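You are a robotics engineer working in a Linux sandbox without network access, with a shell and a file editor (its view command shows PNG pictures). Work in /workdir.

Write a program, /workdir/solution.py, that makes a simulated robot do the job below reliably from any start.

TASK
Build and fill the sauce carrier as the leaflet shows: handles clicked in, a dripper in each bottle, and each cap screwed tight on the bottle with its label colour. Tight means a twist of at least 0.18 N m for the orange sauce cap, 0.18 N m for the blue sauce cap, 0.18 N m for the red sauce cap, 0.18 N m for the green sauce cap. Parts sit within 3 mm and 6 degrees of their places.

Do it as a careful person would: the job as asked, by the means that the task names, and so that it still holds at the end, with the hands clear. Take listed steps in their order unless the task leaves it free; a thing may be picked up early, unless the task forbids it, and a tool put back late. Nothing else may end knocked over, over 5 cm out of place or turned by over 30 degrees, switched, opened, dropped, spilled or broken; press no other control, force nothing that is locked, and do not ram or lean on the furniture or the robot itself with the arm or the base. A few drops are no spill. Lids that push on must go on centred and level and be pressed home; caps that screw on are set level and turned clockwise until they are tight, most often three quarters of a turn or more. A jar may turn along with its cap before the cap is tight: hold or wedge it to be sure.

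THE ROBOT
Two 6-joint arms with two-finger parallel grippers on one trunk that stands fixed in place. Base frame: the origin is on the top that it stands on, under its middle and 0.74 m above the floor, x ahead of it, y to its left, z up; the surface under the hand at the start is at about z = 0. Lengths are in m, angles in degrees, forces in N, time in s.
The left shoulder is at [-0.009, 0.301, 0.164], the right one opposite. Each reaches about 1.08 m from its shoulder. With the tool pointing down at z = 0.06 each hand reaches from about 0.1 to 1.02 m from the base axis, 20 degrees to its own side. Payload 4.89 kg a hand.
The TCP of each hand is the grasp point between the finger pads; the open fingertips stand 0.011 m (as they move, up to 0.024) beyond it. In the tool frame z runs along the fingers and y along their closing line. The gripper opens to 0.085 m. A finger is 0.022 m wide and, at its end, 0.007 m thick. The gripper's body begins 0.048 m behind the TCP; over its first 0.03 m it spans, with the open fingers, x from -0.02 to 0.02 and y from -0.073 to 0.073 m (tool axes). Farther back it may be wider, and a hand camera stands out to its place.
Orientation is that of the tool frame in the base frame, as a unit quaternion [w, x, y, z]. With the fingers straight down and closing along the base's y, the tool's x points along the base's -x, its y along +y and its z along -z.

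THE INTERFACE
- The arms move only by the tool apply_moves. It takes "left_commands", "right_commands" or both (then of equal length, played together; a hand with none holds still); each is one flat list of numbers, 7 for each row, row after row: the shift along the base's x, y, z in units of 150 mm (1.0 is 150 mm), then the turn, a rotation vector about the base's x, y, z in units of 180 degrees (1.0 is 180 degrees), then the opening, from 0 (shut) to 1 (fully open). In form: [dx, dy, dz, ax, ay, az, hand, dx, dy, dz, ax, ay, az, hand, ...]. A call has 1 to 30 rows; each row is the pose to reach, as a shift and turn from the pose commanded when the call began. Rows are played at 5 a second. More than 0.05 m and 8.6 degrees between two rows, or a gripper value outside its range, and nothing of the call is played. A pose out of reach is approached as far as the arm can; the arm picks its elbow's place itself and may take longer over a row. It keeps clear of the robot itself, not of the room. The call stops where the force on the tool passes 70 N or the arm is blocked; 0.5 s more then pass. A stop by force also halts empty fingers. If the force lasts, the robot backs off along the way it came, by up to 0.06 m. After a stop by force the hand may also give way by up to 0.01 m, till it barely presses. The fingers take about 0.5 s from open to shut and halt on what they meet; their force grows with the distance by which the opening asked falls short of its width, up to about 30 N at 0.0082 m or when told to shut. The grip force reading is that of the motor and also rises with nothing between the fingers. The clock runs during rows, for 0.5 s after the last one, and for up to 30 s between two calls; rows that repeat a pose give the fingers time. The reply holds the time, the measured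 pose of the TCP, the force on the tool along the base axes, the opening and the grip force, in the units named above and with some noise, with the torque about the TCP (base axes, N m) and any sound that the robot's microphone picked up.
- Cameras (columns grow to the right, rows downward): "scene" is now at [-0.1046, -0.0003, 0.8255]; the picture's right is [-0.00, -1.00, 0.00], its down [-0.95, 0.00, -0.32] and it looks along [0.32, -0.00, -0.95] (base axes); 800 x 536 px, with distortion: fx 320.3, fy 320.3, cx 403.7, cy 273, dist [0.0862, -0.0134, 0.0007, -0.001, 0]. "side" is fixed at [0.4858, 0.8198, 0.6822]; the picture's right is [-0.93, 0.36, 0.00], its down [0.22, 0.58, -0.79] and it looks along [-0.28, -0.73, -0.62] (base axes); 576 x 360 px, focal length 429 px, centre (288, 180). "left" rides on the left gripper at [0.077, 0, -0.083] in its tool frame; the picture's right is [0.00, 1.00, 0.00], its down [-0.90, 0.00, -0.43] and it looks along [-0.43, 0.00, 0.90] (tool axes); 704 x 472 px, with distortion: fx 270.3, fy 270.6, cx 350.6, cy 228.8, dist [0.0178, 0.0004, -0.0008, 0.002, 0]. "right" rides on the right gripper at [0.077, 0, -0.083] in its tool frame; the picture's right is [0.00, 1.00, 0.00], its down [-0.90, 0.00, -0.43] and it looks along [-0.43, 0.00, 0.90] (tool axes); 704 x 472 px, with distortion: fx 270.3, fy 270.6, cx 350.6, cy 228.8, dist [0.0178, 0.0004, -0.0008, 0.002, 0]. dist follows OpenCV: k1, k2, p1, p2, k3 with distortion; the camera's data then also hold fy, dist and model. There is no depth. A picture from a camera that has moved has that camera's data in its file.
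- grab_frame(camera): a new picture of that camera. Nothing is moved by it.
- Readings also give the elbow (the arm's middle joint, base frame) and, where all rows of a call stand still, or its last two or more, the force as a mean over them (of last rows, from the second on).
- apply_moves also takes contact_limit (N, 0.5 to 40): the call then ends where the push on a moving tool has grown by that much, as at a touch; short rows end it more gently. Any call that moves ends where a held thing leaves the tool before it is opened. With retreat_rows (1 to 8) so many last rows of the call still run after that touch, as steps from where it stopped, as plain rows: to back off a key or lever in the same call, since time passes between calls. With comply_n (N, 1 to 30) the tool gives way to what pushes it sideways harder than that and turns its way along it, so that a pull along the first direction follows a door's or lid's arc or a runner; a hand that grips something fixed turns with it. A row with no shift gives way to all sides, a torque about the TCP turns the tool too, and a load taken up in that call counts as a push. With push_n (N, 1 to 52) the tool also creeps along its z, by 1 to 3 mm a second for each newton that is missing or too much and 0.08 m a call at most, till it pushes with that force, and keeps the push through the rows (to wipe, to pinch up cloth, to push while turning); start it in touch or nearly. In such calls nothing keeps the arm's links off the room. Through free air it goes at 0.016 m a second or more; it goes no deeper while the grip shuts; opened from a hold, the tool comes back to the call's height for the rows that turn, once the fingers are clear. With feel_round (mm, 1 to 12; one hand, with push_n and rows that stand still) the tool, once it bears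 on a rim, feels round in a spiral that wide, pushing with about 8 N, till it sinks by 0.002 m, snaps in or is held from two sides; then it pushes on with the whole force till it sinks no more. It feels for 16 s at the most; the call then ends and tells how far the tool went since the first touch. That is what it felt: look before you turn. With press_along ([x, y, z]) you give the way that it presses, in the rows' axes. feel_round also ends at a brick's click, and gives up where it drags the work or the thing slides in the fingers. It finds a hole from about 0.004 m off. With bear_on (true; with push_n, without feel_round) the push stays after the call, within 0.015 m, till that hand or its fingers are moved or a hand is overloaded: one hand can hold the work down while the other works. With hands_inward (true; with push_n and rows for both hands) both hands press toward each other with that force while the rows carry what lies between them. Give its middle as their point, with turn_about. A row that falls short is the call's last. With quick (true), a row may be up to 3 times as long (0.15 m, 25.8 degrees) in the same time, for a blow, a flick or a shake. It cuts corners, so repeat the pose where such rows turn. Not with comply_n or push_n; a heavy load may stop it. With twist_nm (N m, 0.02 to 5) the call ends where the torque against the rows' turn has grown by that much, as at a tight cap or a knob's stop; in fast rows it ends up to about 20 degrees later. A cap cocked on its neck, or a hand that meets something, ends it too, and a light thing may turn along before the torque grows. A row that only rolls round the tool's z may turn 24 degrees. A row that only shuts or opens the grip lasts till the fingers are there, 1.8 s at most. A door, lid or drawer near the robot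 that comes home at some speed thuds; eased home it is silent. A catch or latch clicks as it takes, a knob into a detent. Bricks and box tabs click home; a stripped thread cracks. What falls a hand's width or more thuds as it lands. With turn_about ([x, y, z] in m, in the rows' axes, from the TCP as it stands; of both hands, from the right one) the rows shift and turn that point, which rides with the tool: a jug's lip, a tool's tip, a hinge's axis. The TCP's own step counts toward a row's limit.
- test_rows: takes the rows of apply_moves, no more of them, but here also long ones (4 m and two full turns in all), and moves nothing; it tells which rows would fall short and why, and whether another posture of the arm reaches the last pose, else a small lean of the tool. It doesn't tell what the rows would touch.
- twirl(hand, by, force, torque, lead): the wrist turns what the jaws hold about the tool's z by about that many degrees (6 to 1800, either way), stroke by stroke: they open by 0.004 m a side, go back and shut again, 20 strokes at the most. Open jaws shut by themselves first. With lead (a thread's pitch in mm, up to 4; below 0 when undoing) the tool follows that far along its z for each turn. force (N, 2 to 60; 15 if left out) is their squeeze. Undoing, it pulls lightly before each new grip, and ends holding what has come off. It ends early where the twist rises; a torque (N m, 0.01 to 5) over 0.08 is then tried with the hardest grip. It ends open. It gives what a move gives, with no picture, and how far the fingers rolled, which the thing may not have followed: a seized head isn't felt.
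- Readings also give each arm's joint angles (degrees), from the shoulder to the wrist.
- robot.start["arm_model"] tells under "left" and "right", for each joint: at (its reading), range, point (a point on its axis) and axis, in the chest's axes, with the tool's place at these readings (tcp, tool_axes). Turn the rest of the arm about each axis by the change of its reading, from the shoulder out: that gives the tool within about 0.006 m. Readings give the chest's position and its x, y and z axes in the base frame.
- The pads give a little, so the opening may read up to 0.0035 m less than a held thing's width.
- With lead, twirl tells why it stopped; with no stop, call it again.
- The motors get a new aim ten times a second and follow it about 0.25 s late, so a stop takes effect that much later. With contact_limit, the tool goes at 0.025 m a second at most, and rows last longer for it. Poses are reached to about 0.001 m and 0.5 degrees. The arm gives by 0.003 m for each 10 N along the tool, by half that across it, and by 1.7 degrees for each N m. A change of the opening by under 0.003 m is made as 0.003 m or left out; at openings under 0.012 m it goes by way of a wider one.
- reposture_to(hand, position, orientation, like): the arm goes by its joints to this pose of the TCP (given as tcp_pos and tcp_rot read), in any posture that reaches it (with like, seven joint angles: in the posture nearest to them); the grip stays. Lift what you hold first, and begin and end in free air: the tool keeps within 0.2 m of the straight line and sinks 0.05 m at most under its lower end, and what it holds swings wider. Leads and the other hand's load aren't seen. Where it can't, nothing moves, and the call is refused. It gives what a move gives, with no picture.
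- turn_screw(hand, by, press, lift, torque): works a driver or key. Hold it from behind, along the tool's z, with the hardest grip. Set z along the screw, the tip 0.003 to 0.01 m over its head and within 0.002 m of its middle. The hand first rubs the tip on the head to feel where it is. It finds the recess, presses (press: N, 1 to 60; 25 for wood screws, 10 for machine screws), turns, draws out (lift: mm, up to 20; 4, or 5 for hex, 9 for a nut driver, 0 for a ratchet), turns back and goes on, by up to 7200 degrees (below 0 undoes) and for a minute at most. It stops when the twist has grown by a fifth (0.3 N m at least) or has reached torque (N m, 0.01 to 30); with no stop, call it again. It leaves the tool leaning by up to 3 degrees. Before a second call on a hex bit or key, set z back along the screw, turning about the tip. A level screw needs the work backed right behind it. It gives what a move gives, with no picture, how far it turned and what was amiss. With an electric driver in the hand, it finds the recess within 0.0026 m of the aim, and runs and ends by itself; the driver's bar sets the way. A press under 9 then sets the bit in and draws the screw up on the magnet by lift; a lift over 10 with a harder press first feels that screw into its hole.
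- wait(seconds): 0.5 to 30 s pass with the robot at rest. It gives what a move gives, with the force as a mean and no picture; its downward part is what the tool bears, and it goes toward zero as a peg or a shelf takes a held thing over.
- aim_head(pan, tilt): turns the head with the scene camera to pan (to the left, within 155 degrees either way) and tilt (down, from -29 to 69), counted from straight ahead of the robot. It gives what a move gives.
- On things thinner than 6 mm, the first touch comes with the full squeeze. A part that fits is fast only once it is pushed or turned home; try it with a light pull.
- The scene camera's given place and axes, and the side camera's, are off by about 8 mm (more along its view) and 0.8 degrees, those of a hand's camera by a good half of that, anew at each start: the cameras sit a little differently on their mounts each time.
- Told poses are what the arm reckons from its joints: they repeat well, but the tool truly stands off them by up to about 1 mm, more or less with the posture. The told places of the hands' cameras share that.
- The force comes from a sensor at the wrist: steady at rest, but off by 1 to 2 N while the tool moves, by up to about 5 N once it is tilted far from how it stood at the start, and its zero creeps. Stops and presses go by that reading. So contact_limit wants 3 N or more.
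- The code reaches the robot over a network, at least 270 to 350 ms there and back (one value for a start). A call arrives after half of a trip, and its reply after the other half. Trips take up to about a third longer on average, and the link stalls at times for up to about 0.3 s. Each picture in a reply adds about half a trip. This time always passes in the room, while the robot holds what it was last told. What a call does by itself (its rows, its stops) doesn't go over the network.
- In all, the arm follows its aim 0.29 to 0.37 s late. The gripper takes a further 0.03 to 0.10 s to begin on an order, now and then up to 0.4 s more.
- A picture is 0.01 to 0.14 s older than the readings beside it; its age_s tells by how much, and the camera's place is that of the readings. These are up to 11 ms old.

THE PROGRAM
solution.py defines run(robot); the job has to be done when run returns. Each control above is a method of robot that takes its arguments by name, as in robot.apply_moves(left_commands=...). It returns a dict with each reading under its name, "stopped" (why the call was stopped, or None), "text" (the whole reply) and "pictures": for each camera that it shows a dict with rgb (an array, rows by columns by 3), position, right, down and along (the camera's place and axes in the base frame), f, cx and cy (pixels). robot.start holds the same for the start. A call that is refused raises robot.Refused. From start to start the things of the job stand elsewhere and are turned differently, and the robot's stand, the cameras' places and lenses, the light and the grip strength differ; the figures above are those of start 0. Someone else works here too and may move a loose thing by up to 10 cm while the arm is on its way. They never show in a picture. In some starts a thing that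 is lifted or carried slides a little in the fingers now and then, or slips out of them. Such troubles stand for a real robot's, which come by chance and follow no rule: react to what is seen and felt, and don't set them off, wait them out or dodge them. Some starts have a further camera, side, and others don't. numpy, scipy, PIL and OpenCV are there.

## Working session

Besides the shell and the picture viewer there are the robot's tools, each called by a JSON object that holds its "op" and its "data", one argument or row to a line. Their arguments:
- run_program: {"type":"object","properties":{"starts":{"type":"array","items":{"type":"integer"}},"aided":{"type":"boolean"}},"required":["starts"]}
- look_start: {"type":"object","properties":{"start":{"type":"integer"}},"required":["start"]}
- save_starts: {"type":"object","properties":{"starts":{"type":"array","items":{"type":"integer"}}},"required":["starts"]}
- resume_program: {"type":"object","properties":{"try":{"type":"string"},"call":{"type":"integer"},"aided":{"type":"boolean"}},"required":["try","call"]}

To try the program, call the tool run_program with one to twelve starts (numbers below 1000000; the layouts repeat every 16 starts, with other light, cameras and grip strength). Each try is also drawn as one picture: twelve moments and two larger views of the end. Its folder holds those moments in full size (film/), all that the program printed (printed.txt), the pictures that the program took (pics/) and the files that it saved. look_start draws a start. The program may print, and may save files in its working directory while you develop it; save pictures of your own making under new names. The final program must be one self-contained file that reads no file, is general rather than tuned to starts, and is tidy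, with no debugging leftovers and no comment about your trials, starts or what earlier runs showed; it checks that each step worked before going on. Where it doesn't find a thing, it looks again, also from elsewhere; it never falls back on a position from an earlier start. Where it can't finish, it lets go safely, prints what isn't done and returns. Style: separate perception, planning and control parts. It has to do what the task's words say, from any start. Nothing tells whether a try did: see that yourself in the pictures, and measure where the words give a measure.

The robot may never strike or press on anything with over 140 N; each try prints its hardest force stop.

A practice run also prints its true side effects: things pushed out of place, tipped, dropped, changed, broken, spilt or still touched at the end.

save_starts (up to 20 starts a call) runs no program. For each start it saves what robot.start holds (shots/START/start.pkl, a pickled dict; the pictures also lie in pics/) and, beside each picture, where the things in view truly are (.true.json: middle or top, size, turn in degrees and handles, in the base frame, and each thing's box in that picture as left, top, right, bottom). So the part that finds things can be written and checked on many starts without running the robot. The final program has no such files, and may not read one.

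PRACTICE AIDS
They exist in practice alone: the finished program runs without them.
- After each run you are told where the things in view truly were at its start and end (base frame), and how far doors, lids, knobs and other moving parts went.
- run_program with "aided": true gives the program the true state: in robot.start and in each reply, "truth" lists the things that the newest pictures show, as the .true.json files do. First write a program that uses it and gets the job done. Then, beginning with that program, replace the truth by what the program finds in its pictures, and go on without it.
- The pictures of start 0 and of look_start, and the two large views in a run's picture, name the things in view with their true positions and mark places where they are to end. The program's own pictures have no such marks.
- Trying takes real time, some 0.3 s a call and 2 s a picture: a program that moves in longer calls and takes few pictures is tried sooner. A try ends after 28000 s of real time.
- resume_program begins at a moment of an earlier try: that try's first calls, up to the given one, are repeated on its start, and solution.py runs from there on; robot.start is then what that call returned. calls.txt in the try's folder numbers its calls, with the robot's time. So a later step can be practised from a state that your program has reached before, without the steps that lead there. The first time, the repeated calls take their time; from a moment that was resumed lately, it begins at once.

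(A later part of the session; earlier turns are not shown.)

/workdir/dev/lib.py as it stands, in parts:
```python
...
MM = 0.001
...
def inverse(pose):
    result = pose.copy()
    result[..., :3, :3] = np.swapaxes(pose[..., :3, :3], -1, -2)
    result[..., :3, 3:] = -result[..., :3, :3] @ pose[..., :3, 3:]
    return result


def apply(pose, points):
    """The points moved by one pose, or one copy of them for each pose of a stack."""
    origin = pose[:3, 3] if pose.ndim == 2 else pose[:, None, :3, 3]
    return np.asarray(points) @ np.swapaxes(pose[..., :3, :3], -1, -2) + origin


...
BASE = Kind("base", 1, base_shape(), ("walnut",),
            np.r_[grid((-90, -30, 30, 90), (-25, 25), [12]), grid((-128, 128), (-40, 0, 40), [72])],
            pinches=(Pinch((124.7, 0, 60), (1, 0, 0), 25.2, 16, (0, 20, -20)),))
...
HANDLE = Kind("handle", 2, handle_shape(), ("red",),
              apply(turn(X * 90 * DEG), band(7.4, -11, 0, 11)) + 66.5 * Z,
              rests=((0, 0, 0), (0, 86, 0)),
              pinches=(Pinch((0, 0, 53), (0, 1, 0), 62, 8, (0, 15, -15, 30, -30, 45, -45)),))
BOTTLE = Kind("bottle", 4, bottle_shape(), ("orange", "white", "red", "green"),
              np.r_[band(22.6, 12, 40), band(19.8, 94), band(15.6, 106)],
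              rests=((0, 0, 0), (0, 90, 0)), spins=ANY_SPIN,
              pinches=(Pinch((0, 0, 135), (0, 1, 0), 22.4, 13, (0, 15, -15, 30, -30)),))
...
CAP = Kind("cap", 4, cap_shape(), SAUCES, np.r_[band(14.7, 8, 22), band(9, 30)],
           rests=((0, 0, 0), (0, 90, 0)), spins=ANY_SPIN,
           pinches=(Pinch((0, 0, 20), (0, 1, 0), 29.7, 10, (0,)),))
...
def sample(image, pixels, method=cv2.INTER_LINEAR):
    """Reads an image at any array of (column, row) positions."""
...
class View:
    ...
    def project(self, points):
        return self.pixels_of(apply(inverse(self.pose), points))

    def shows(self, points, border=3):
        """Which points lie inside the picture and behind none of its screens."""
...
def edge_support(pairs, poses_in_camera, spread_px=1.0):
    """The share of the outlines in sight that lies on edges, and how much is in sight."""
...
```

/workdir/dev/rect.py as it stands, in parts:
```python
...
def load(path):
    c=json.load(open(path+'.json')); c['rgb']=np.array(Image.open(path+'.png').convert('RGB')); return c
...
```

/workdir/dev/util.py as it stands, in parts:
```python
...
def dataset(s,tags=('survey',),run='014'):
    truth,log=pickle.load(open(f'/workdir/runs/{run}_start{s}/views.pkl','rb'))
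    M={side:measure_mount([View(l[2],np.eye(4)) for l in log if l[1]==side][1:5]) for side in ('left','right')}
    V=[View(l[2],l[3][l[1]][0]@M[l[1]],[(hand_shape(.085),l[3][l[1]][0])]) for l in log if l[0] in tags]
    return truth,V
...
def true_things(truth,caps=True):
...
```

```bash
cd /workdir && cat src/d_vision.py src/f_arm.py dev/build.sh dev/util.py
```

```text
# ======================================================================================
# Perception: pictures, and fitting a shape's edges to them
# ======================================================================================

NOMINAL_MOUNT = shift([0.077, 0, -0.083]) @ turn(Y * -25.5 * DEG) @ turn(Z * 90 * DEG)


def told_camera_pose(picture):
    pose = shift(picture["position"])
    axes = np.c_[picture["right"], picture["down"], picture["along"]]
    pose[:3, :3] = Rotation.from_matrix(axes).as_matrix()
    return pose


def sample(image, pixels, method=cv2.INTER_LINEAR):
    """Reads an image at any array of (column, row) positions."""
    flat = pixels.reshape(-1, 2).astype(np.float32)
    padded = np.resize(flat, (len(flat) // 1024 + 1, 1024, 2))
    values = cv2.remap(image, padded, None, method, borderMode=cv2.BORDER_REPLICATE)
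    values = values.reshape(padded.shape[0] * 1024, -1)[:len(flat)]
    return values.reshape(pixels.shape[:-1] + image.shape[2:])


def trust_in(contrast):
    return contrast ** 2 / (contrast ** 2 + 0.04 ** 2)


class View:
    """One picture with its camera, and the (shape, pose) pairs known to be in the way."""

    def __init__(self, picture, pose, screens=()):
        self.pose, self.screens = pose, list(screens)
        self.focal = np.array([picture["f"], picture.get("fy", picture["f"])])
        self.centre = np.array([picture["cx"], picture["cy"]])
        self.distortion = np.asarray(picture.get("dist", np.zeros(5)), float)
        self.rgb = cv2.GaussianBlur(np.asarray(picture["rgb"], np.float32), (0, 0), 0.7)
        self.size = np.array(self.rgb.shape[1::-1])
        self.slopes = [cv2.Scharr(self.rgb, -1, *order, scale=1 / 32) for order in ((1, 0), (0, 1))]
        self.level = cv2.GaussianBlur(self.rgb.mean(axis=2), (0, 0), 4) + 40

    @property
    def eye(self):
        return self.pose[:3, 3]

    def pixels_of(self, local):
        """Projects points that are given in the camera's frame."""
        depth = np.maximum(local[..., 2], 0.005)
        x, y = local[..., 0] / depth, local[..., 1] / depth
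        k1, k2, p1, p2, _ = self.distortion
        r2 = np.minimum(x * x + y * y, 3.5)
        scale = 1 + k1 * r2 + k2 * r2 * r2 + np.clip(2 * p1 * y + 2 * p2 * x, -0.1, 0.1)
        return np.stack([x * scale + p2 * r2, y * scale + p1 * r2], -1) * self.focal + self.centre

    def project(self, points):
        return self.pixels_of(apply(inverse(self.pose), points))

    def shows(self, points, border=3):
        """Which points lie inside the picture and behind none of its screens."""
        pixels = self.project(points)
        seen = np.all((pixels >= border) & (pixels < self.size - border), axis=-1)
        seen &= (points - self.eye) @ self.pose[:3, 2] > 0.02
        for shape, pose in self.screens:
            back = inverse(pose)
            seen[seen] = ~shape.hides(apply(back, self.eye), apply(back, points[seen]), 1.2 * MM)
        return seen

    def edge_strength(self, pixels, normals, method=cv2.INTER_LINEAR):
        """Colour change per pixel across the given directions, less that along them."""
        dx, dy = (sample(slope, pixels, method) for slope in self.slopes)
        nx, ny = normals[..., :1], normals[..., 1:]
        return length(dx * nx + dy * ny), length(dy * nx - dx * ny)

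    @cached_property
    def edges(self):
        """The pixels on edges, with the edges' directions and how far they are trusted."""
        dx, dy = self.slopes
        xx, xy, yy = (np.einsum("ijk,ijk->ij", *pair) for pair in ((dx, dx), (dx, dy), (dy, dy)))
        contrast = np.sqrt(np.hypot(xx - yy, 2 * xy)) / self.level
        strong = contrast > 0.025
        pixels = np.argwhere(strong)[:, ::-1]
        angles = 0.5 * np.arctan2(2 * xy[strong], (xx - yy)[strong])
        across = np.c_[np.cos(angles), np.sin(angles)]
        peak = contrast[strong] >= np.maximum(sample(contrast, pixels + across),
                                              sample(contrast, pixels - across))
        return pixels[peak], across[peak, ::-1] * [-1, 1], trust_in(contrast[strong][peak])

    @cached_property
    def nearness(self):
        """For each of eight directions, a map of how near an edge of that direction lies."""
        pixels, directions, trust = self.edges
        angles = np.arctan2(directions[:, 1], directions[:, 0])
        maps = []
        for index in range(8):
            lines = np.zeros(self.size[::-1], np.float32)
            apart = np.abs(wrapped(2 * angles - index * np.pi / 4)) / 2
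            lines[pixels[:, 1], pixels[:, 0]] = trust * np.clip((30 * DEG - apart) / (15 * DEG), 0, 1)
            maps.append(cv2.convertScaleAbs(cv2.GaussianBlur(lines, (0, 0), 1.6), alpha=4 * 255))
        return np.array(maps)

    def rough_support(self, points, tangents, poses_in_camera):
        """How well edges back up each outline point (columns) in each of many poses (rows)."""
        pixels = self.pixels_of(apply(poses_in_camera, points))
        along = self.pixels_of(apply(poses_in_camera, points + MM * tangents)) - pixels
        direction = np.round(np.arctan2(along[..., 1], along[..., 0]) * 8 / np.pi).astype(int) % 8
        column, row = np.moveaxis(np.clip(np.round(pixels), 0, self.size - 1).astype(int), -1, 0)
        return self.nearness[direction, row, column] / 255


class EdgeMatch:
    """The edges that one view shows near the outline of one shape."""

    STEP = 0.5

    def __init__(self, view, shape, pose, reach_px):
        points, tangents = shape.outline(apply(inverse(pose), view.eye))
        seen = view.shows(apply(pose, points))
        self.view, self.points = view, points[seen]
        self.pixels = view.project(apply(pose, self.points))
        along = view.project(apply(pose, self.points + tangents[seen] * shape.spacing)) - self.pixels
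        self.share = np.minimum(length(along) / 3, 1)
        self.normals = unit(along[:, ::-1] * [-1, 1])
        steps = np.arange(-reach_px, reach_px + self.STEP, self.STEP)
        probes = self.pixels[:, None] + steps[:, None] * self.normals[:, None]
        across, beside = view.edge_strength(probes, self.normals[:, None], cv2.INTER_CUBIC)
        before, here, after = across[:, :-2], across[:, 1:-1], across[:, 2:]
        peak = (here > before) & (here >= after) & (here > 2 * beside[:, 1:-1])
        bend = np.where(peak, before - 2 * here + after, -1)
        self.offsets = steps[1:-1] + peak * self.STEP * 0.5 * (before - after) / bend
        self.trust = trust_in(peak * here / sample(view.level, self.pixels)[:, None])

    def moved(self, pose_in_camera):
        """How far each outline point moves across its edge if the shape has this pose."""
        pixels = self.view.pixels_of(apply(pose_in_camera, self.points))
        return np.sum((pixels - self.pixels) * self.normals, axis=1)

    def pull(self, moved, spread_px):
        """For each point: how far the likely edge lies off, and how well it is supported."""
        gaps = self.offsets - moved[:, None]
        likelihood = self.trust * np.exp(-0.5 * (gaps / spread_px) ** 2)
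        sharp = likelihood ** 2
        return (sharp * gaps).sum(axis=1) / (sharp.sum(axis=1) + 1e-12), likelihood.max(axis=1)


def fit_edges(pairs, poses_in_camera, sigmas, spreads_px=(4, 2, 1.2, 0.8)):
    """Finds the parameters that lay the shapes' outlines onto the edges in their views.

    `pairs` lists (view, shape); `poses_in_camera(parameters)` gives a pose for each pair;
    `sigmas` tells how far each parameter is expected to stray from zero.
    """
    sigmas = np.asarray(sigmas, float)
    free = np.diag(sigmas)[sigmas > 0]
    state = np.zeros(len(free))
    for spread in spreads_px:
        poses = poses_in_camera(state @ free)
        matches = [EdgeMatch(view, shape, view.pose @ pose, np.ceil(2.5 * spread) + 1)
                   for (view, shape), pose in zip(pairs, poses)]
        probes = [poses_in_camera(state @ free + 0.01 * direction) for direction in free]
        slopes = [np.stack([match.moved(probe[index]) / 0.01 for probe in probes], axis=1)
                  for index, match in enumerate(matches)]
        step = np.zeros(len(free))
        for _ in range(6):
            normal, gradient = np.eye(len(free)), -(state + step)
            for match, slope in zip(matches, slopes):
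                gaps, support = match.pull(slope @ step, spread)
                weights = match.share * support / (support + 0.3)
                normal += slope.T @ (slope * weights[:, None])
                gradient += slope.T @ (gaps * weights)
            step += np.linalg.solve(normal, gradient)
        state += step
    return state @ free




def measure_mount(views):
    """Finds where a hand's camera sits on the tool, from the open fingers in its pictures."""
    offsets = grid(np.arange(-12, 12.1, 1.2), np.arange(-12, 12.1, 1.2), np.arange(-24, 24.1, 2))
    mounts = NOMINAL_MOUNT @ shift(offsets * MM)
    support = sum(view.rough_support(OPEN_FINGERS.points[::2], OPEN_FINGERS.tangents[::2],
                                     inverse(mounts)).mean(axis=1) for view in views[:3])
    pairs = [(view, OPEN_FINGERS) for view in views]
    fits = []
    for rough in mounts[np.argsort(-support)[:5]]:
        step = fit_edges(pairs, lambda step: [inverse(nudged(rough, step))] * len(views),
                         [2 * MM] * 3 + [0.5 * DEG] * 3)
        fits.append(nudged(rough, step))
    return max(fits, key=lambda mount: edge_support(pairs, [inverse(mount)] * len(views))[0])


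def edge_support(pairs, poses_in_camera, spread_px=1.0):
    """The share of the outlines in sight that lies on edges, and how much is in sight."""
    matches = [EdgeMatch(view, shape, view.pose @ pose, np.ceil(2.5 * spread_px) + 1)
               for (view, shape), pose in zip(pairs, poses_in_camera)]
    amount = sum(match.share.sum() for match in matches)
    backed = sum(match.share @ match.pull(0 * match.share, spread_px)[1] for match in matches)
    return backed / max(amount, 1), amount


# ======================================================================================
# Planning: the arms' kinematics
# ======================================================================================

TOOL_DOWN = turn(Y * np.pi)


class Linkage:
    """One arm, elbow up and wrist outward.

    A posture is (heading, upper arm, elbow, wrist pitch, wrist roll, spin), with the wrist's
    pitch counted from the level. All methods take and give stacks of postures or poses.
    """

    UPPER_ARM, FOREARM, OFFSET, WRIST, TOOL = 0.425, 0.392, 0.134, 0.1, 0.242
    LOW = np.array([-168, -90, 12, -125, -72, -172]) * DEG
    HIGH = np.array([168, 108, 161, 125, 72, 172]) * DEG

    def __init__(self, shoulder):
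        self.shoulder = np.asarray(shoulder, float)
        self.side = -np.sign(shoulder[1])

    def joints(self, postures):
        """The sideways direction, the elbow, the forearm's end and the wrist's middle."""
        heading, upper, elbow, pitch = postures.T[:4, :, None]
        ahead = np.cos(heading) * X + np.sin(heading) * Y
        aside = self.side * (np.cos(heading) * Y - np.sin(heading) * X)
        bend = self.shoulder + self.UPPER_ARM * (np.sin(upper) * ahead + np.cos(upper) * Z)
        end = bend + self.FOREARM * (np.sin(upper + elbow) * ahead + np.cos(upper + elbow) * Z)
        wrist = end + self.OFFSET * aside + self.WRIST * (np.cos(pitch) * ahead - np.sin(pitch) * Z)
        return aside, bend, end, wrist

    def poses(self, postures):
        turned = Rotation.from_rotvec(postures[:, :1] * Z) * Rotation.from_euler("YXZ", postures[:, 3:])
        poses = np.tile(np.eye(4), (len(postures), 1, 1))
        poses[:, :3, :3] = turned.as_matrix() @ TOOL_DOWN[:3, :3]
        poses[:, :3, 3] = self.joints(postures)[3] + self.TOOL * poses[:, :3, 2]
        return poses

    def postures(self, poses):
        """The nearest posture for each tool pose; `allows` tells whether it is a real one."""
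        x, y, z = (poses[:, :3, 3] - self.TOOL * poses[:, :3, 2] - self.shoulder).T
        ahead = np.sqrt(np.maximum(x * x + y * y - self.OFFSET ** 2, 0))
        heading = wrapped(np.arctan2(y, x) - self.side * np.arctan2(self.OFFSET, ahead))
        local = Rotation.from_rotvec(-heading[:, None] * Z).as_matrix() @ (poses @ TOOL_DOWN)[:, :3, :3]
        pitch = np.arctan2(local[:, 0, 2], local[:, 2, 2])
        roll = np.arcsin(np.clip(-local[:, 1, 2], -1, 1))
        spin = np.arctan2(local[:, 1, 0], local[:, 1, 1])
        out, up = ahead - self.WRIST * np.cos(pitch), z + self.WRIST * np.sin(pitch)
        cosine = (out ** 2 + up ** 2 - self.UPPER_ARM ** 2 - self.FOREARM ** 2) / (
            2 * self.UPPER_ARM * self.FOREARM)
        elbow = np.where(ahead > 0.06, np.arccos(np.clip(cosine, -1, 1)), np.pi)
        upper = np.arctan2(out, up) - np.arctan2(self.FOREARM * np.sin(elbow),
                                                 self.UPPER_ARM + self.FOREARM * np.cos(elbow))
        return np.c_[heading, upper, elbow, pitch, roll, spin]

    def allows(self, postures):
        wrist_bend = postures[:, 1] + postures[:, 2] - postures[:, 3]
        within = np.all((postures >= self.LOW) & (postures <= self.HIGH), axis=1)
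        return within & (wrist_bend > -60 * DEG) & (wrist_bend < 265 * DEG)
#!/bin/bash
cd /workdir; cat src/[a-z]_*.py > dev/lib.py
import pickle, numpy as np, sys, time, glob
sys.path.insert(0,'/workdir/dev')
from lib import *
from rect import rect, sheet
np.set_printoptions(precision=2,suppress=True,linewidth=200)
U=np.r_[[MM]*3,[DEG]*3]
def dataset(s,tags=('survey',),run='014'):
    truth,log=pickle.load(open(f'/workdir/runs/{run}_start{s}/views.pkl','rb'))
    M={side:measure_mount([View(l[2],np.eye(4)) for l in log if l[1]==side][1:5]) for side in ('left','right')}
    V=[View(l[2],l[3][l[1]][0]@M[l[1]],[(hand_shape(.085),l[3][l[1]][0])]) for l in log if l[0] in tags]
    return truth,V
def rv(v,o,u,w,ur,vr,s,grid=10,gamma=1): return rect({'rgb':v.rgb},o,u,w,ur,vr,s,grid,gamma,v.project)
def dimfit(obs, groups, spread=1.2):
    """obs: (view, shape, pose); groups: name -> f(points mm)-> displacement per mm"""
    A=[];ms=[]
    for v,sh,P in obs:
        m=EdgeMatch(v,sh,P,5)
        J=np.stack([np.sum((v.project(apply(P,m.points+f(m.points*1000)*1e-4))-m.pixels)*m.normals,1)*10 for f in groups.values()],1)
        A.append(J); ms.append(m)
    x=np.zeros(len(groups))
    for it in range(12):
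        N=np.eye(len(x))*.5; g=-x*.5
        for J,m in zip(A,ms):
            gap,sup=m.pull(J@x,spread*(1.6 if it<5 else 1)); w=m.share*sup/(sup+.3)
            N+=J.T@(J*w[:,None]); g+=J.T@(gap*w)
        x+=np.linalg.solve(N,g)
    sd=np.sqrt(np.diag(np.linalg.inv(N)))
    print('  '.join(f'{k}:{a:+.2f}({s:.2f})' for k,a,s in zip(groups,x,sd)))
def coord(ax,val,cond=lambda p:True):
    def f(p):
        d=np.zeros_like(p); v=np.abs(p[:,ax]) if ax<2 else p[:,ax]
        d[:,ax]=(np.abs(v-val)<1e-3)*cond(p)*(np.sign(p[:,ax]) if ax<2 else 1); return d
    return f
def overlay(v,items,sc=2,crop=None,gamma=.7):
    im=cv2.resize((255*(v.rgb/255)**gamma).astype(np.uint8),None,fx=sc,fy=sc,interpolation=cv2.INTER_CUBIC)
    for sh,P in items:
        m=EdgeMatch(v,sh,P,3); gap,sup=m.pull(np.zeros(len(m.points)),1)
        for (x,y),s in zip((m.pixels+.5)*sc-.5,sup):
            c=(0,255,0) if s>.25 else (255,0,255)
            if sc>=2: cv2.circle(im,(int(round(x*16)),int(round(y*16))),12,c,-1,cv2.LINE_AA,4)
            else: im[int(round(y)),int(round(x))]=c
    if crop: im=im[int(crop[1]*sc):int(crop[3]*sc),int(crop[0]*sc):int(crop[2]*sc)]
    return im
import json
from PIL import Image
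MOUNTS=pickle.load(open('/workdir/dev/mounts.pkl','rb'))
def pic3(run,name,width=None):
    f=glob.glob(f'/workdir/runs/{run}_start3/pics/{name}_*.json')[0]; c=json.load(open(f)); c['rgb']=np.array(Image.open(f[:-4]+'png').convert('RGB'))
    side='left' if 'left' in f else 'right'
    T=shift(-np.array({'left':[1.23,-.43,-.25],'right':[.36,-.19,-.08]}[side])*MM)@told_camera_pose(c)@inverse(NOMINAL_MOUNT)
    v=View(c,T@MOUNTS[3,side],[(hand_shape(width),T)] if width is not None else []); v.tool=T; return v
def true_things(truth,caps=True):
    out=[]
    for t in truth:
        n=t['name']; k=[K for w,K in(('base',BASE),('slat',SLAT),('divider',DIVIDER),('handle',HANDLE),('bottle',BOTTLE),('dripper',DRIPPER),(' cap',CAP)) if w in n]
        if not k: continue
        k=k[0]; c=[c for w,c in(('comeback','orange'),('ranch','white'),('pepper','red'),('green','green'),('orange','orange'),('blue','blue'),('red ','red')) if w in n]
        P=standing(t['centre'],t['yaw']*DEG)@shift(-k.shape.middle)
        th=Thing(k,P,c[0] if c else k.colours[0]); th.tilt=t.get('tilt',0); out.append(th)
    b=[t for t in out if t.kind is BOTTLE and t.colour=='green']
    if caps and b:
        for dx,c in((-.07,'green'),(0,'orange'),(.07,'red')):
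            th=Thing(CAP,shift([dx,.075,0])@b[0].pose,c); th.tilt=0; out.append(th)
    return out
```

```bash
cd /workdir && cat dev/mont.py dev/mini4.py dev/probe.py && sed -n 1,60p truth16.txt && tail -c 5000 solution.py
```

```text
import sys
from PIL import Image, ImageDraw
# usage: mont.py out cols scale dir files...   (file may have :l,t,r,b crop)
out, cols, sc, d = sys.argv[1], int(sys.argv[2]), float(sys.argv[3]), sys.argv[4]
ims=[]
for f in sys.argv[5:]:
    crop=None
    if ':' in f:
        f,c=f.split(':'); crop=tuple(int(x) for x in c.split(','))
    im=Image.open(f'{d}/{f}' + ('' if f.endswith('g') and '.' in f else '.png')).convert('RGB')
    if crop: im=im.crop(crop)
    im=im.resize((int(im.width*sc),int(im.height*sc)),Image.BICUBIC if sc>=1 else Image.LANCZOS)
    ImageDraw.Draw(im).text((3,3),f,fill=(255,255,0))
    ims.append(im)
w=max(i.width for i in ims); h=max(i.height for i in ims)
W=Image.new('RGB',(w*cols,h*((len(ims)+cols-1)//cols)))
for i,im in enumerate(ims): W.paste(im,((i%cols)*w,(i//cols)*h))
W.save('/workdir/pics/'+out+'.png')
import pickle
def pose_of(rep, side):
    p = shift(rep[side + '_tcp_pos']); p[:3, :3] = Rotation.from_quat(np.roll(rep[side + '_tcp_rot'], -1)).as_matrix(); return p
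def rows_for(now, poses, g):
    return [float(v) for p in poses for v in np.r_[difference(p, now) / np.r_[[0.15] * 3, [np.pi] * 3], g]]
def go(robot, rep, side, K, q, g=1):
    q0 = K.postures(pose_of(rep, side)[None])[0]
    P = K.poses(np.linspace(q0, q, 200))
    n = int(np.ceil(max(max(length(d[:3]) / 0.045, length(d[3:]) / (8 * DEG)) for d in (difference(a, b) for a, b in zip(P, P[1:]))) * 200)) + 1
    P = K.poses(np.linspace(q0, q, n + 1))[1:]
    for i in range(0, n, 20):
        rep = robot.apply_moves(**{side + '_commands': rows_for(pose_of(rep, side), P[i:i + 20], g)})
    return rep
import pickle, numpy as np, sys, re, collections
sys.path.insert(0,'dev')
from lib import *
K={'left':Linkage([0.06,.42,0.164]),'right':Linkage([0.06,-.42,0.164])}
def probes():
    for s in (3,19,35):
        for a,g,P,qo,r in pickle.load(open(f'runs/013_start{s}/probe.pkl','rb'))['probe']:
            t=[v for k,v in r.items() if k!='text']
            m=re.search(r'\(row (\d+): (.*?); short by ([\d.]+) m and ([\d.]+)',t[0]) if t else None
            yield a,g,P,qo,((int(m[1])-1,m[2],float(m[3]),float(m[4])) if m else None)
def caps(k,q,g):
    aside,bend,end,wr=[v[0] for v in k.joints(q[None])]; T=k.poses(q[None])[0]; S=k.shoulder; w1=end+aside*0.134; u=(wr-w1)/0.1; z=T[:3,2]
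    seg=lambda a,b,r:(np.linspace(a,b,25),r)
    box=lambda *sp:(apply(T,np.array(list(itertools.product(*[np.linspace(a,b,5) for a,b in sp])))*MM),0)
    return dict(col=seg(S-Z*0.1,S+Z*0.02,.06),hous=seg(S+aside*.038,S+aside*.158,.06),upper=seg(S+aside*.138,S+aside*.138+(bend-S)*.94,.05),
      elbow=seg(bend+aside*.027,bend+aside*.147,.055),fore=seg(bend+aside*.007,end+aside*.007,.038),w1=seg(end-aside*.013,end+aside*.127,.04),w2=seg(w1-u*.01,w1+u*.11,.04),w3=seg(wr-z*.02,wr+z*.16,.04),
      cam=box((60,98),(-21,21),(-120,-78)),opp=box((-55,-33),(-20,20),(-125,-80)),link=box((-20,20),(-70,70),(-80,-40)),fing=box((-11,11),(-g*42.5-10,g*42.5+10),(-30,fingertip(g*.085)/MM)))
def dist(a,b): return length(a[0][:,None]-b[0][None]).min()-a[1]-b[1]
if __name__=='__main__':
    st=collections.defaultdict(list); why=collections.Counter()
    pole=dict(pole=(np.linspace([0,0,0],[-.13,0,.8],60),0.0))
    for a,g,P,qo,f in probes():
        why[f and f[1]]+=1
        if not f or f[0]<7 or 'meet' not in f[1]: continue
        i=f[0]; step=length(P[i][:3,3]-P[i-1][:3,3])
        if f[2]>step+0.002 or f[3]>1: continue
        T=P[i].copy(); T[:3,3]+=unit(P[i-1][:3,3]-P[i][:3,3])*f[2]
        A=caps(K[a],K[a].postures(T[None])[0],g); B=caps(K['left' if a=='right' else 'right'],qo,g)
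        d={}
        for n in A:
            if n not in('col','hous','upper','elbow'):
                for m in ('col','hous','upper'):
                    if (n,m)!=('fore','upper'): d[n,m]=dist(A[n],A[m])
            for m in B: d[n,'o_'+m]=dist(A[n],B[m])
            d[n,'pole']=dist(A[n],pole['pole'])-0.025
        k=min(d,key=d.get); st[f[1][-9:],k[1],k[0]].append(d[k]*1000)
    print(why)
    for k in sorted(st): print(k,len(st[k]),np.percentile(st[k],[0,25,50,75,100]).round())
== start 0 [0.4744, 0.0238, 0.2881] [0.5516, -0.512, 0.2959] [0.0001, -0.0001, 0.1639] [-0.3, 71.6] ['scene', 'right', 'left', 'side']
   comeback sauce bottle [0.25, -0.36, 0.075] [0.046, 0.046, 0.142] -90.0 0 
   divider [0.286, 0.212, 0.032] [0.08, 0.005, 0.056] -90.0 0 
   divider [0.286, 0.3, 0.032] [0.08, 0.005, 0.056] -90.0 0 
   divider [0.286, 0.388, 0.032] [0.08, 0.005, 0.056] -90.0 0 
   green tomato sauce bottle [0.32, -0.36, 0.075] [0.046, 0.046, 0.142] -90.0 0 
   hot pepper sauce bottle [-0.048, -0.181, 0.023] [0.046, 0.046, 0.142] 44.0 90 
   notched side slat [0.348, 0.3, 0.032] [0.236, 0.006, 0.055] -90.0 0 
   notched side slat [0.406, 0.3, 0.032] [0.236, 0.006, 0.055] -90.0 0 
   ranch sauce bottle [0.39, -0.36, 0.075] [0.046, 0.046, 0.142] -90.0 0 
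   sauce carrier base [0.23, -0.019, 0.036] [0.274, 0.096, 0.072] -34.0 0 
   white dripper [0.18, -0.21, 0.015] [0.02, 0.02, 0.022] -90.0 0 
   white dripper [0.25, -0.21, 0.015] [0.02, 0.02, 0.022] -90.0 0 
   white dripper [0.32, -0.21, 0.015] [0.02, 0.02, 0.022] -90.0 0 
   white dripper [0.39, -0.21, 0.015] [0.02, 0.02, 0.022] -90.0 0 
   wire carrier handle [0.206, 0.24, 0.041] [0.015, 0.063, 0.074] 0.0 0 
   wire carrier handle [0.206, 0.36, 0.041] [0.015, 0.063, 0.074] 0.0 0 
== start 1 [0.5191, 0.2125, 0.2734] [0.6104, -0.222, 0.3166] [0.0, -0.0001, 0.1642] [8.7, 62.8] ['scene', 'right', 'left', 'side']
   comeback sauce bottle [0.3, -0.21, 0.075] [0.046, 0.046, 0.142] -90.0 0 
   divider [0.335, 0.362, 0.032] [0.08, 0.005, 0.056] -90.0 0 
   divider [0.335, 0.45, 0.032] [0.08, 0.005, 0.056] -90.0 0 
   divider [0.335, 0.538, 0.032] [0.08, 0.005, 0.056] -90.0 0 
   green tomato sauce bottle [0.37, -0.21, 0.075] [0.046, 0.046, 0.142] -90.0 0 
   hot pepper sauce bottle [0.218, -0.157, 0.075] [0.046, 0.046, 0.142] -117.0 0 
   notched side slat [0.397, 0.45, 0.032] [0.236, 0.006, 0.055] -90.0 0 
   notched side slat [0.455, 0.45, 0.032] [0.236, 0.006, 0.055] -90.0 0 
   ranch sauce bottle [0.44, -0.21, 0.075] [0.046, 0.046, 0.142] -90.0 0 
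   sauce carrier base [0.343, 0.135, 0.036] [0.274, 0.096, 0.072] -131.0 0 
   white dripper [0.23, -0.06, 0.015] [0.02, 0.02, 0.022] -90.0 0 
   white dripper [0.3, -0.06, 0.015] [0.02, 0.02, 0.022] -90.0 0 
   white dripper [0.37, -0.06, 0.015] [0.02, 0.02, 0.022] -90.0 0 
   white dripper [0.44, -0.06, 0.015] [0.02, 0.02, 0.022] -90.0 0 
   wire carrier handle [0.255, 0.39, 0.041] [0.015, 0.063, 0.074] 0.0 0 
   wire carrier handle [0.255, 0.51, 0.041] [0.015, 0.063, 0.074] 0.0 0 
== start 2 [0.2075, 0.9175, 0.2946] [0.5136, -0.2823, 0.2719] [0.0001, -0.0001, 0.1641] [39.1, 59.5] ['scene', 'right', 'left', 'side']
   comeback sauce bottle [0.251, 0.24, 0.075] [0.046, 0.046, 0.142] -90.0 0 
   divider [0.285, 0.812, 0.032] [0.08, 0.005, 0.056] -90.0 0 
   divider [0.285, 0.9, 0.032] [0.08, 0.005, 0.056] -90.0 0 
   divider [0.285, 0.988, 0.032] [0.08, 0.005, 0.056] -90.0 0 
   green tomato sauce bottle [0.321, 0.24, 0.075] [0.046, 0.046, 0.142] -90.0 0 
   hot pepper sauce bottle [0.039, 0.13, 0.023] [0.046, 0.046, 0.142] 169.0 90 
   notched side slat [0.347, 0.9, 0.032] [0.236, 0.006, 0.055] -90.0 0 
   notched side slat [0.405, 0.9, 0.032] [0.236, 0.006, 0.055] -90.0 0 
   ranch sauce bottle [0.391, 0.239, 0.075] [0.046, 0.046, 0.142] -90.0 0 
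   sauce carrier base [0.309, 0.59, 0.036] [0.274, 0.096, 0.072] -91.0 0 
   white dripper [0.181, 0.39, 0.015] [0.02, 0.02, 0.022] -90.0 0 
   white dripper [0.251, 0.39, 0.015] [0.02, 0.02, 0.022] -90.0 0 
   white dripper [0.321, 0.39, 0.015] [0.02, 0.02, 0.022] -90.0 0 
   white dripper [0.391, 0.389, 0.015] [0.02, 0.02, 0.022] -90.0 0 
   wire carrier handle [0.205, 0.84, 0.041] [0.015, 0.063, 0.074] 0.0 0 
   wire carrier handle [0.205, 0.96, 0.041] [0.015, 0.063, 0.074] 0.0 0 
== start 3 [0.5064, 0.2414, 0.2842] [0.5388, -0.154, 0.3238] [0.0001, -0.0001, 0.1639] [18.1, 65.4] ['scene', 'right', 'left', 'side']
   comeback sauce bottle [0.3, -0.21, 0.075] [0.046, 0.046, 0.142] -90.0 0 
   divider [0.335, 0.362, 0.032] [0.08, 0.005, 0.056] -90.0 0 
   divider [0.335, 0.45, 0.032] [0.08, 0.005, 0.056] -90.0 0 
   divider [0.335, 0.538, 0.032] [0.08, 0.005, 0.056] -90.0 0 
   green tomato sauce bottle [0.37, -0.21, 0.075] [0.046, 0.046, 0.142] -90.0 0 
   hot pepper sauce bottle [0.091, -0.132, 0.071] [0.046, 0.046, 0.142] 27.0 0 
   notched side slat [0.397, 0.45, 0.032] [0.236, 0.006, 0.055] -90.0 0 
   notched side slat [0.455, 0.45, 0.032] [0.236, 0.006, 0.055] -90.0 0 
2, 0))
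        heading = wrapped(np.arctan2(y, x) - self.side * np.arctan2(self.OFFSET, ahead))
        local = Rotation.from_rotvec(-heading[:, None] * Z).as_matrix() @ (poses @ TOOL_DOWN)[:, :3, :3]
        pitch = np.arctan2(local[:, 0, 2], local[:, 2, 2])
        roll = np.arcsin(np.clip(-local[:, 1, 2], -1, 1))
        spin = np.arctan2(local[:, 1, 0], local[:, 1, 1])
        out, up = ahead - self.WRIST * np.cos(pitch), z + self.WRIST * np.sin(pitch)
        cosine = (out ** 2 + up ** 2 - self.UPPER_ARM ** 2 - self.FOREARM ** 2) / (
            2 * self.UPPER_ARM * self.FOREARM)
        elbow = np.where(ahead > 0.06, np.arccos(np.clip(cosine, -1, 1)), np.pi)
        upper = np.arctan2(out, up) - np.arctan2(self.FOREARM * np.sin(elbow),
                                                 self.UPPER_ARM + self.FOREARM * np.cos(elbow))
        return np.c_[heading, upper, elbow, pitch, roll, spin]

    def allows(self, postures):
        wrist_bend = postures[:, 1] + postures[:, 2] - postures[:, 3]
        within = np.all((postures >= self.LOW) & (postures <= self.HIGH), axis=1)
        return within & (wrist_bend > -60 * DEG) & (wrist_bend < 265 * DEG)

import pickle
def pose_of(rep, side):
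    p = shift(rep[side + '_tcp_pos']); p[:3, :3] = Rotation.from_quat(np.roll(rep[side + '_tcp_rot'], -1)).as_matrix(); return p
def rows_for(now, poses, g):
    return [float(v) for p in poses for v in np.r_[difference(p, now) / np.r_[[0.15] * 3, [np.pi] * 3], g]]
def go(robot, rep, side, K, q, g=1):
    q0 = K.postures(pose_of(rep, side)[None])[0]
    P = K.poses(np.linspace(q0, q, 200))
    n = int(np.ceil(max(max(length(d[:3]) / 0.045, length(d[3:]) / (8 * DEG)) for d in (difference(a, b) for a, b in zip(P, P[1:]))) * 200)) + 1
    P = K.poses(np.linspace(q0, q, n + 1))[1:]
    for i in range(0, n, 20):
        rep = robot.apply_moves(**{side + '_commands': rows_for(pose_of(rep, side), P[i:i + 20], g)})
    return rep

def run(robot):
    rep = robot.start
    truth = rep['truth']
    K = {s: Linkage(np.array(rep['arm_model'][s]['point'][0]) + rep['chest position']) for s in ('left', 'right')}
    hs = [t['centre'] for t in truth if 'handle' in t['name']]
    x0, y0 = hs[0][0] - 0.205, np.mean([h[1] for h in hs]) - 0.3
    log = []
    def snap(s, tag, pic=None):
        pic = pic or robot.grab_frame(camera=s)['pictures'][s]
        log.append((tag, s, pic, {a: (pose_of(rep, a), rep[a + '_width']) for a in K}))
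    def at(s, x, y, z, yaw=None):
        q = K[s].postures((standing(x, y, z, yaw or 0) @ TOOL_DOWN)[None])[0]
        q[5] = 0 if yaw is None else np.clip(q[5], -2.9, 2.9)
        return q
    for s in K:
        snap(s, 'start', rep['pictures'][s]); snap(s, 'start')
    park = {'left': at('left', 0.25, 0.85, 0.33), 'right': at('right', 0.42, -0.45, 0.33)}
    for s in K: rep = go(robot, rep, s, K[s], park[s])
    last = None
    for x, y, yaw in ((0.37, 0.35, 0), (0.3, 0.25, 80), (0.36, 0.05, 20), (0.3, -0.05, -70), (0.36, -0.22, 10), (0.28, -0.3, -80), (0.2, -0.36, 120)):
        p = np.array([x + x0, y + y0])
        s = 'left' if p[1] > 0.2 else 'right'
        d = p - K[s].shoulder[:2]
        if length(d) < 0.29: p = K[s].shoulder[:2] + unit(d) * 0.29
        if last and last != s: rep = go(robot, rep, last, K[last], park[last])
        last = s
        rep = go(robot, rep, s, K[s], at(s, *p, 0.27, yaw * DEG)); snap(s, 'survey')
    rep = go(robot, rep, 'right', K['right'], at('right', 0.33 + x0, y0 - 0.25, 0.2, 0))
    for i in range(8):
        rep = robot.apply_moves(right_commands=[0.002 * (i >= 4), 0.002 * (i < 4), 0, 0, 0, 0, 1]); snap('right', 'fine')
    rep = go(robot, rep, 'right', K['right'], at('right', 0.33 + x0, y0 - 0.25, 0.3, 0))
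    rep = go(robot, rep, 'right', K['right'], park['right'])
    b = [t for t in truth if 'base' in t['name']][0]
    if b['yaw'] == -158:
        def grip(f, z=0.07):
            B = standing(*(np.array(b['centre'][:2]) * (1 - f) + np.array([0.37, 0.545]) * f), 0, (-158 + 60 * f) * DEG)
            return B @ shift([-0.1247, 0, z]) @ TOOL_DOWN
        Q = lambda T: K['left'].postures(T[None])[0]
        rep = go(robot, rep, 'left', K['left'], Q(grip(0, 0.2)), 0.55)
        rep = go(robot, rep, 'left', K['left'], Q(grip(0, 0.12)), 0.55); snap('left', 'base')
        rep = robot.apply_moves(left_commands=rows_for(pose_of(rep, 'left'), [grip(0, 0.095), grip(0)], 0.55))
        rep = robot.apply_moves(left_commands=[0.0] * 14)
        print(rep['left_width'], rep['left_force'])
        rep = robot.apply_moves(left_commands=rows_for(pose_of(rep, 'left'), [grip(f) for f in np.linspace(0, 1, 20)], 0))
        print(rep['left_width'], rep['left_force'], rep['left_ft_torque'], rep['stopped'])
        rep = robot.apply_moves(left_commands=([0.0] * 6 + [0.55]) * 2)
        rep = robot.apply_moves(left_commands=rows_for(pose_of(rep, 'left'), [grip(1, z) for z in (0.1, 0.14, 0.18, 0.22)], 0.55)); snap('left', 'base')
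    pickle.dump((truth, log), open('views.pkl', 'wb'))
```

View /workdir/start0/pics/000_scene.png

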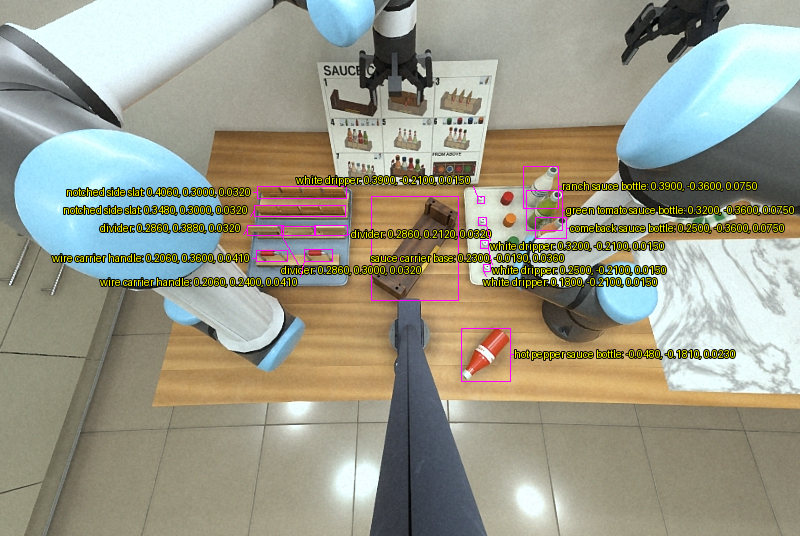

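```bash
cd /workdir && cat > dev/show_views.py <<'E'
import sys,pickle,numpy as np,cv2
from PIL import Image
s=sys.argv[1]
truth,log=pickle.load(open(f'runs/014_start{s}/views.pkl','rb'))
ims=[l[2]['rgb'] for l in log if l[0]=='survey'][:6]
W=np.vstack([np.hstack(ims[i:i+2]) for i in (0,2,4)])
Image.fromarray(W.astype(np.uint8)).save('pics/v.png')
E
python dev/show_views.py 0; grep -E "==|pepper|base" truth16.txt | cut -c1-100
```

```text
== start 0 [0.4744, 0.0238, 0.2881] [0.5516, -0.512, 0.2959] [0.0001, -0.0001, 0.1639] [-0.3, 71.6] 
   hot pepper sauce bottle [-0.048, -0.181, 0.023] [0.046, 0.046, 0.142] 44.0 90 
   sauce carrier base [0.23, -0.019, 0.036] [0.274, 0.096, 0.072] -34.0 0 
== start 1 [0.5191, 0.2125, 0.2734] [0.6104, -0.222, 0.3166] [0.0, -0.0001, 0.1642] [8.7, 62.8] ['sc
   hot pepper sauce bottle [0.218, -0.157, 0.075] [0.046, 0.046, 0.142] -117.0 0 
   sauce carrier base [0.343, 0.135, 0.036] [0.274, 0.096, 0.072] -131.0 0 
== start 2 [0.2075, 0.9175, 0.2946] [0.5136, -0.2823, 0.2719] [0.0001, -0.0001, 0.1641] [39.1, 59.5]
   hot pepper sauce bottle [0.039, 0.13, 0.023] [0.046, 0.046, 0.142] 169.0 90 
   sauce carrier base [0.309, 0.59, 0.036] [0.274, 0.096, 0.072] -91.0 0 
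== start 3 [0.5064, 0.2414, 0.2842] [0.5388, -0.154, 0.3238] [0.0001, -0.0001, 0.1639] [18.1, 65.4] 
   hot pepper sauce bottle [0.091, -0.132, 0.071] [0.046, 0.046, 0.142] 27.0 0 
   sauce carrier base [0.332, 0.142, 0.036] [0.274, 0.096, 0.072] -84.0 0 
== start 4 [0.5609, -0.0088, 0.3414] [0.5719, -0.5381, 0.3323] [-0.0001, -0.0001, 0.164] [5.2, 62.4]
   hot pepper sauce bottle [0.369, -0.212, 0.027] [0.046, 0.046, 0.142] 108.0 90 
   sauce carrier base [0.237, 0.013, 0.036] [0.274, 0.096, 0.072] 163.0 0 
== start 5 [0.5664, 0.226, 0.3014] [0.5417, -0.1496, 0.3462] [-0.0, 0.0001, 0.1639] [12.5, 65.5] ['s
   hot pepper sauce bottle [0.095, -0.091, 0.071] [0.046, 0.046, 0.142] 65.0 0 
   sauce carrier base [0.32, 0.119, 0.036] [0.274, 0.096, 0.072] -20.0 0 
== start 6 [0.4349, 0.4595, 0.3083] [0.4728, 0.0319, 0.2914] [0.0002, 0.0001, 0.164] [40.2, 55.7] ['
   hot pepper sauce bottle [0.243, 0.105, 0.071] [0.046, 0.046, 0.142] -89.0 0 
   sauce carrier base [0.304, 0.518, 0.036] [0.274, 0.096, 0.072] -158.0 0 
== start 7 [0.5076, 0.2386, 0.3401] [0.6003, -0.23, 0.2778] [-0.0001, -0.0001, 0.1639] [20.1, 66.1] 
   hot pepper sauce bottle [0.045, -0.095, 0.071] [0.046, 0.046, 0.142] 179.0 0 
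   sauce carrier base [0.312, 0.162, 0.036] [0.274, 0.096, 0.072] -180.0 0 
== start 8 [0.4187, 0.8419, 0.3076] [0.3882, 0.0153, 0.3429] [-0.0001, -0.0001, 0.1641] [25.7, 64.5]
   hot pepper sauce bottle [0.149, -0.14, 0.071] [0.046, 0.046, 0.142] -116.0 0 
   sauce carrier base [0.348, 0.253, 0.036] [0.274, 0.096, 0.072] -131.0 0 
== start 9 [0.3504, 0.8941, 0.3338] [0.3859, 0.0414, 0.3099] [0.0, 0.0, 0.164] [49.6, 59.9] ['scene'
   hot pepper sauce bottle [0.1, 0.165, 0.071] [0.046, 0.046, 0.142] 31.0 0 
   sauce carrier base [0.309, 0.582, 0.036] [0.274, 0.096, 0.072] 18.0 0 
== start 10 [0.3498, 0.8963, 0.2977] [0.4737, 0.0292, 0.2614] [-0.0001, -0.0001, 0.164] [29.8, 65.1]
   hot pepper sauce bottle [0.079, 0.103, 0.071] [0.046, 0.046, 0.142] -165.0 0 
   sauce carrier base [0.333, 0.497, 0.036] [0.274, 0.096, 0.072] -111.0 0 
== start 11 [0.6206, 0.3975, 0.3629] [0.5463, -0.1289, 0.3435] [-0.0, 0.0, 0.164] [15.9, 63.6] ['sce
   hot pepper sauce bottle [0.084, -0.145, 0.071] [0.046, 0.046, 0.142] -16.0 0 
   sauce carrier base [0.332, 0.155, 0.036] [0.274, 0.096, 0.072] -91.0 0 
== start 12 [0.3497, 0.9, 0.2592] [0.4743, 0.007, 0.3381] [-0.0, -0.0001, 0.164] [31.7, 62.6] ['scen
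   hot pepper sauce bottle [0.126, -0.041, 0.071] [0.046, 0.046, 0.142] 172.0 0 
   sauce carrier base [0.331, 0.283, 0.036] [0.274, 0.096, 0.072] 178.0 0 
== start 13 [0.6255, 0.3115, 0.3494] [0.5254, -0.1959, 0.3323] [-0.0002, 0.0, 0.164] [21.4, 63.3] ['
   hot pepper sauce bottle [0.12, -0.088, 0.071] [0.046, 0.046, 0.142] 171.0 0 
   sauce carrier base [0.316, 0.139, 0.036] [0.274, 0.096, 0.072] 163.0 0 
== start 14 [0.4846, 0.2835, 0.3561] [0.4663, -0.092, 0.3599] [-0.0002, 0.0001, 0.1638] [18.8, 63.7]
   hot pepper sauce bottle [0.22, -0.143, 0.075] [0.046, 0.046, 0.142] -131.0 0 
   sauce carrier base [0.319, 0.186, 0.036] [0.274, 0.096, 0.072] -156.0 0 
== start 15 [0.2759, 0.898, 0.2951] [0.5607, -0.0163, 0.3288] [-0.0001, 0.0001, 0.1641] [23.4, 65.9]
   hot pepper sauce bottle [0.06, -0.105, 0.071] [0.046, 0.046, 0.142] -103.0 0 
   sauce carrier base [0.306, 0.252, 0.036] [0.274, 0.096, 0.072] -24.0 0 
```

View /workdir/pics/v.png

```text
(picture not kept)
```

```bash
cd /workdir
cat > dev/t_tint.py <<'E'
from util import *
import collections
D=collections.defaultdict(list)
for s in (0,2,3,8,9,14):
    truth,V=dataset(s)
    T=true_things(truth)
    for v in V:
        for t in T:
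            if t.tilt>5 or t.kind not in (BOTTLE,CAP,BASE,HANDLE): continue
            p=apply(t.pose,t.kind.skin*MM); keep=v.screens
            v.screens=keep+[(o.kind.shape,o.pose) for o in T if o is not t and o.tilt<5]
            m=v.shows(p); v.screens=keep
            if m.mean()<.8 or edge_support([(v,t.kind.shape)],[inverse(v.pose)@t.pose],2)[0]<.4: continue
            c=np.log(sample(v.rgb,v.project(p[m]))+10)
            D[t.kind.name,t.colour].append(np.r_[np.median(c[:,0]-c[:,1]),np.median(c[:,1]-c[:,2]),s])
for k in sorted(D):
    a=np.array(D[k]); print(k,len(a),np.percentile(a[:,0],[0,10,50,90,100]),np.percentile(a[:,1],[0,10,50,90,100]))
E
cd dev && python t_tint.py
```

```text
('base', 'walnut') 10 [0.14 0.17 0.21 0.26 0.26] [0.07 0.12 0.17 0.21 0.22]
('bottle', 'green') 20 [-0.04 -0.03  0.02  0.05  0.07] [0.29 0.33 0.39 0.47 0.62]
('bottle', 'orange') 13 [0.12 0.16 0.22 0.31 0.33] [0.15 0.17 0.27 0.41 0.44]
('bottle', 'red') 9 [0.28 0.31 0.64 0.8  0.84] [0.12 0.13 0.48 0.53 0.55]
('bottle', 'white') 19 [0.   0.01 0.07 0.09 0.09] [0.06 0.07 0.15 0.18 0.18]
('cap', 'green') 20 [-0.47 -0.4  -0.32 -0.26 -0.25] [0.28 0.32 0.38 0.45 0.58]
('cap', 'orange') 24 [0.38 0.41 0.46 0.52 0.55] [0.39 0.45 0.54 0.67 0.76]
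('cap', 'red') 30 [0.82 0.91 1.04 1.11 1.13] [0.08 0.09 0.17 0.2  0.23]
('handle', 'red') 18 [0.68 0.71 0.84 0.95 0.97] [0.01 0.05 0.12 0.15 0.18]
```

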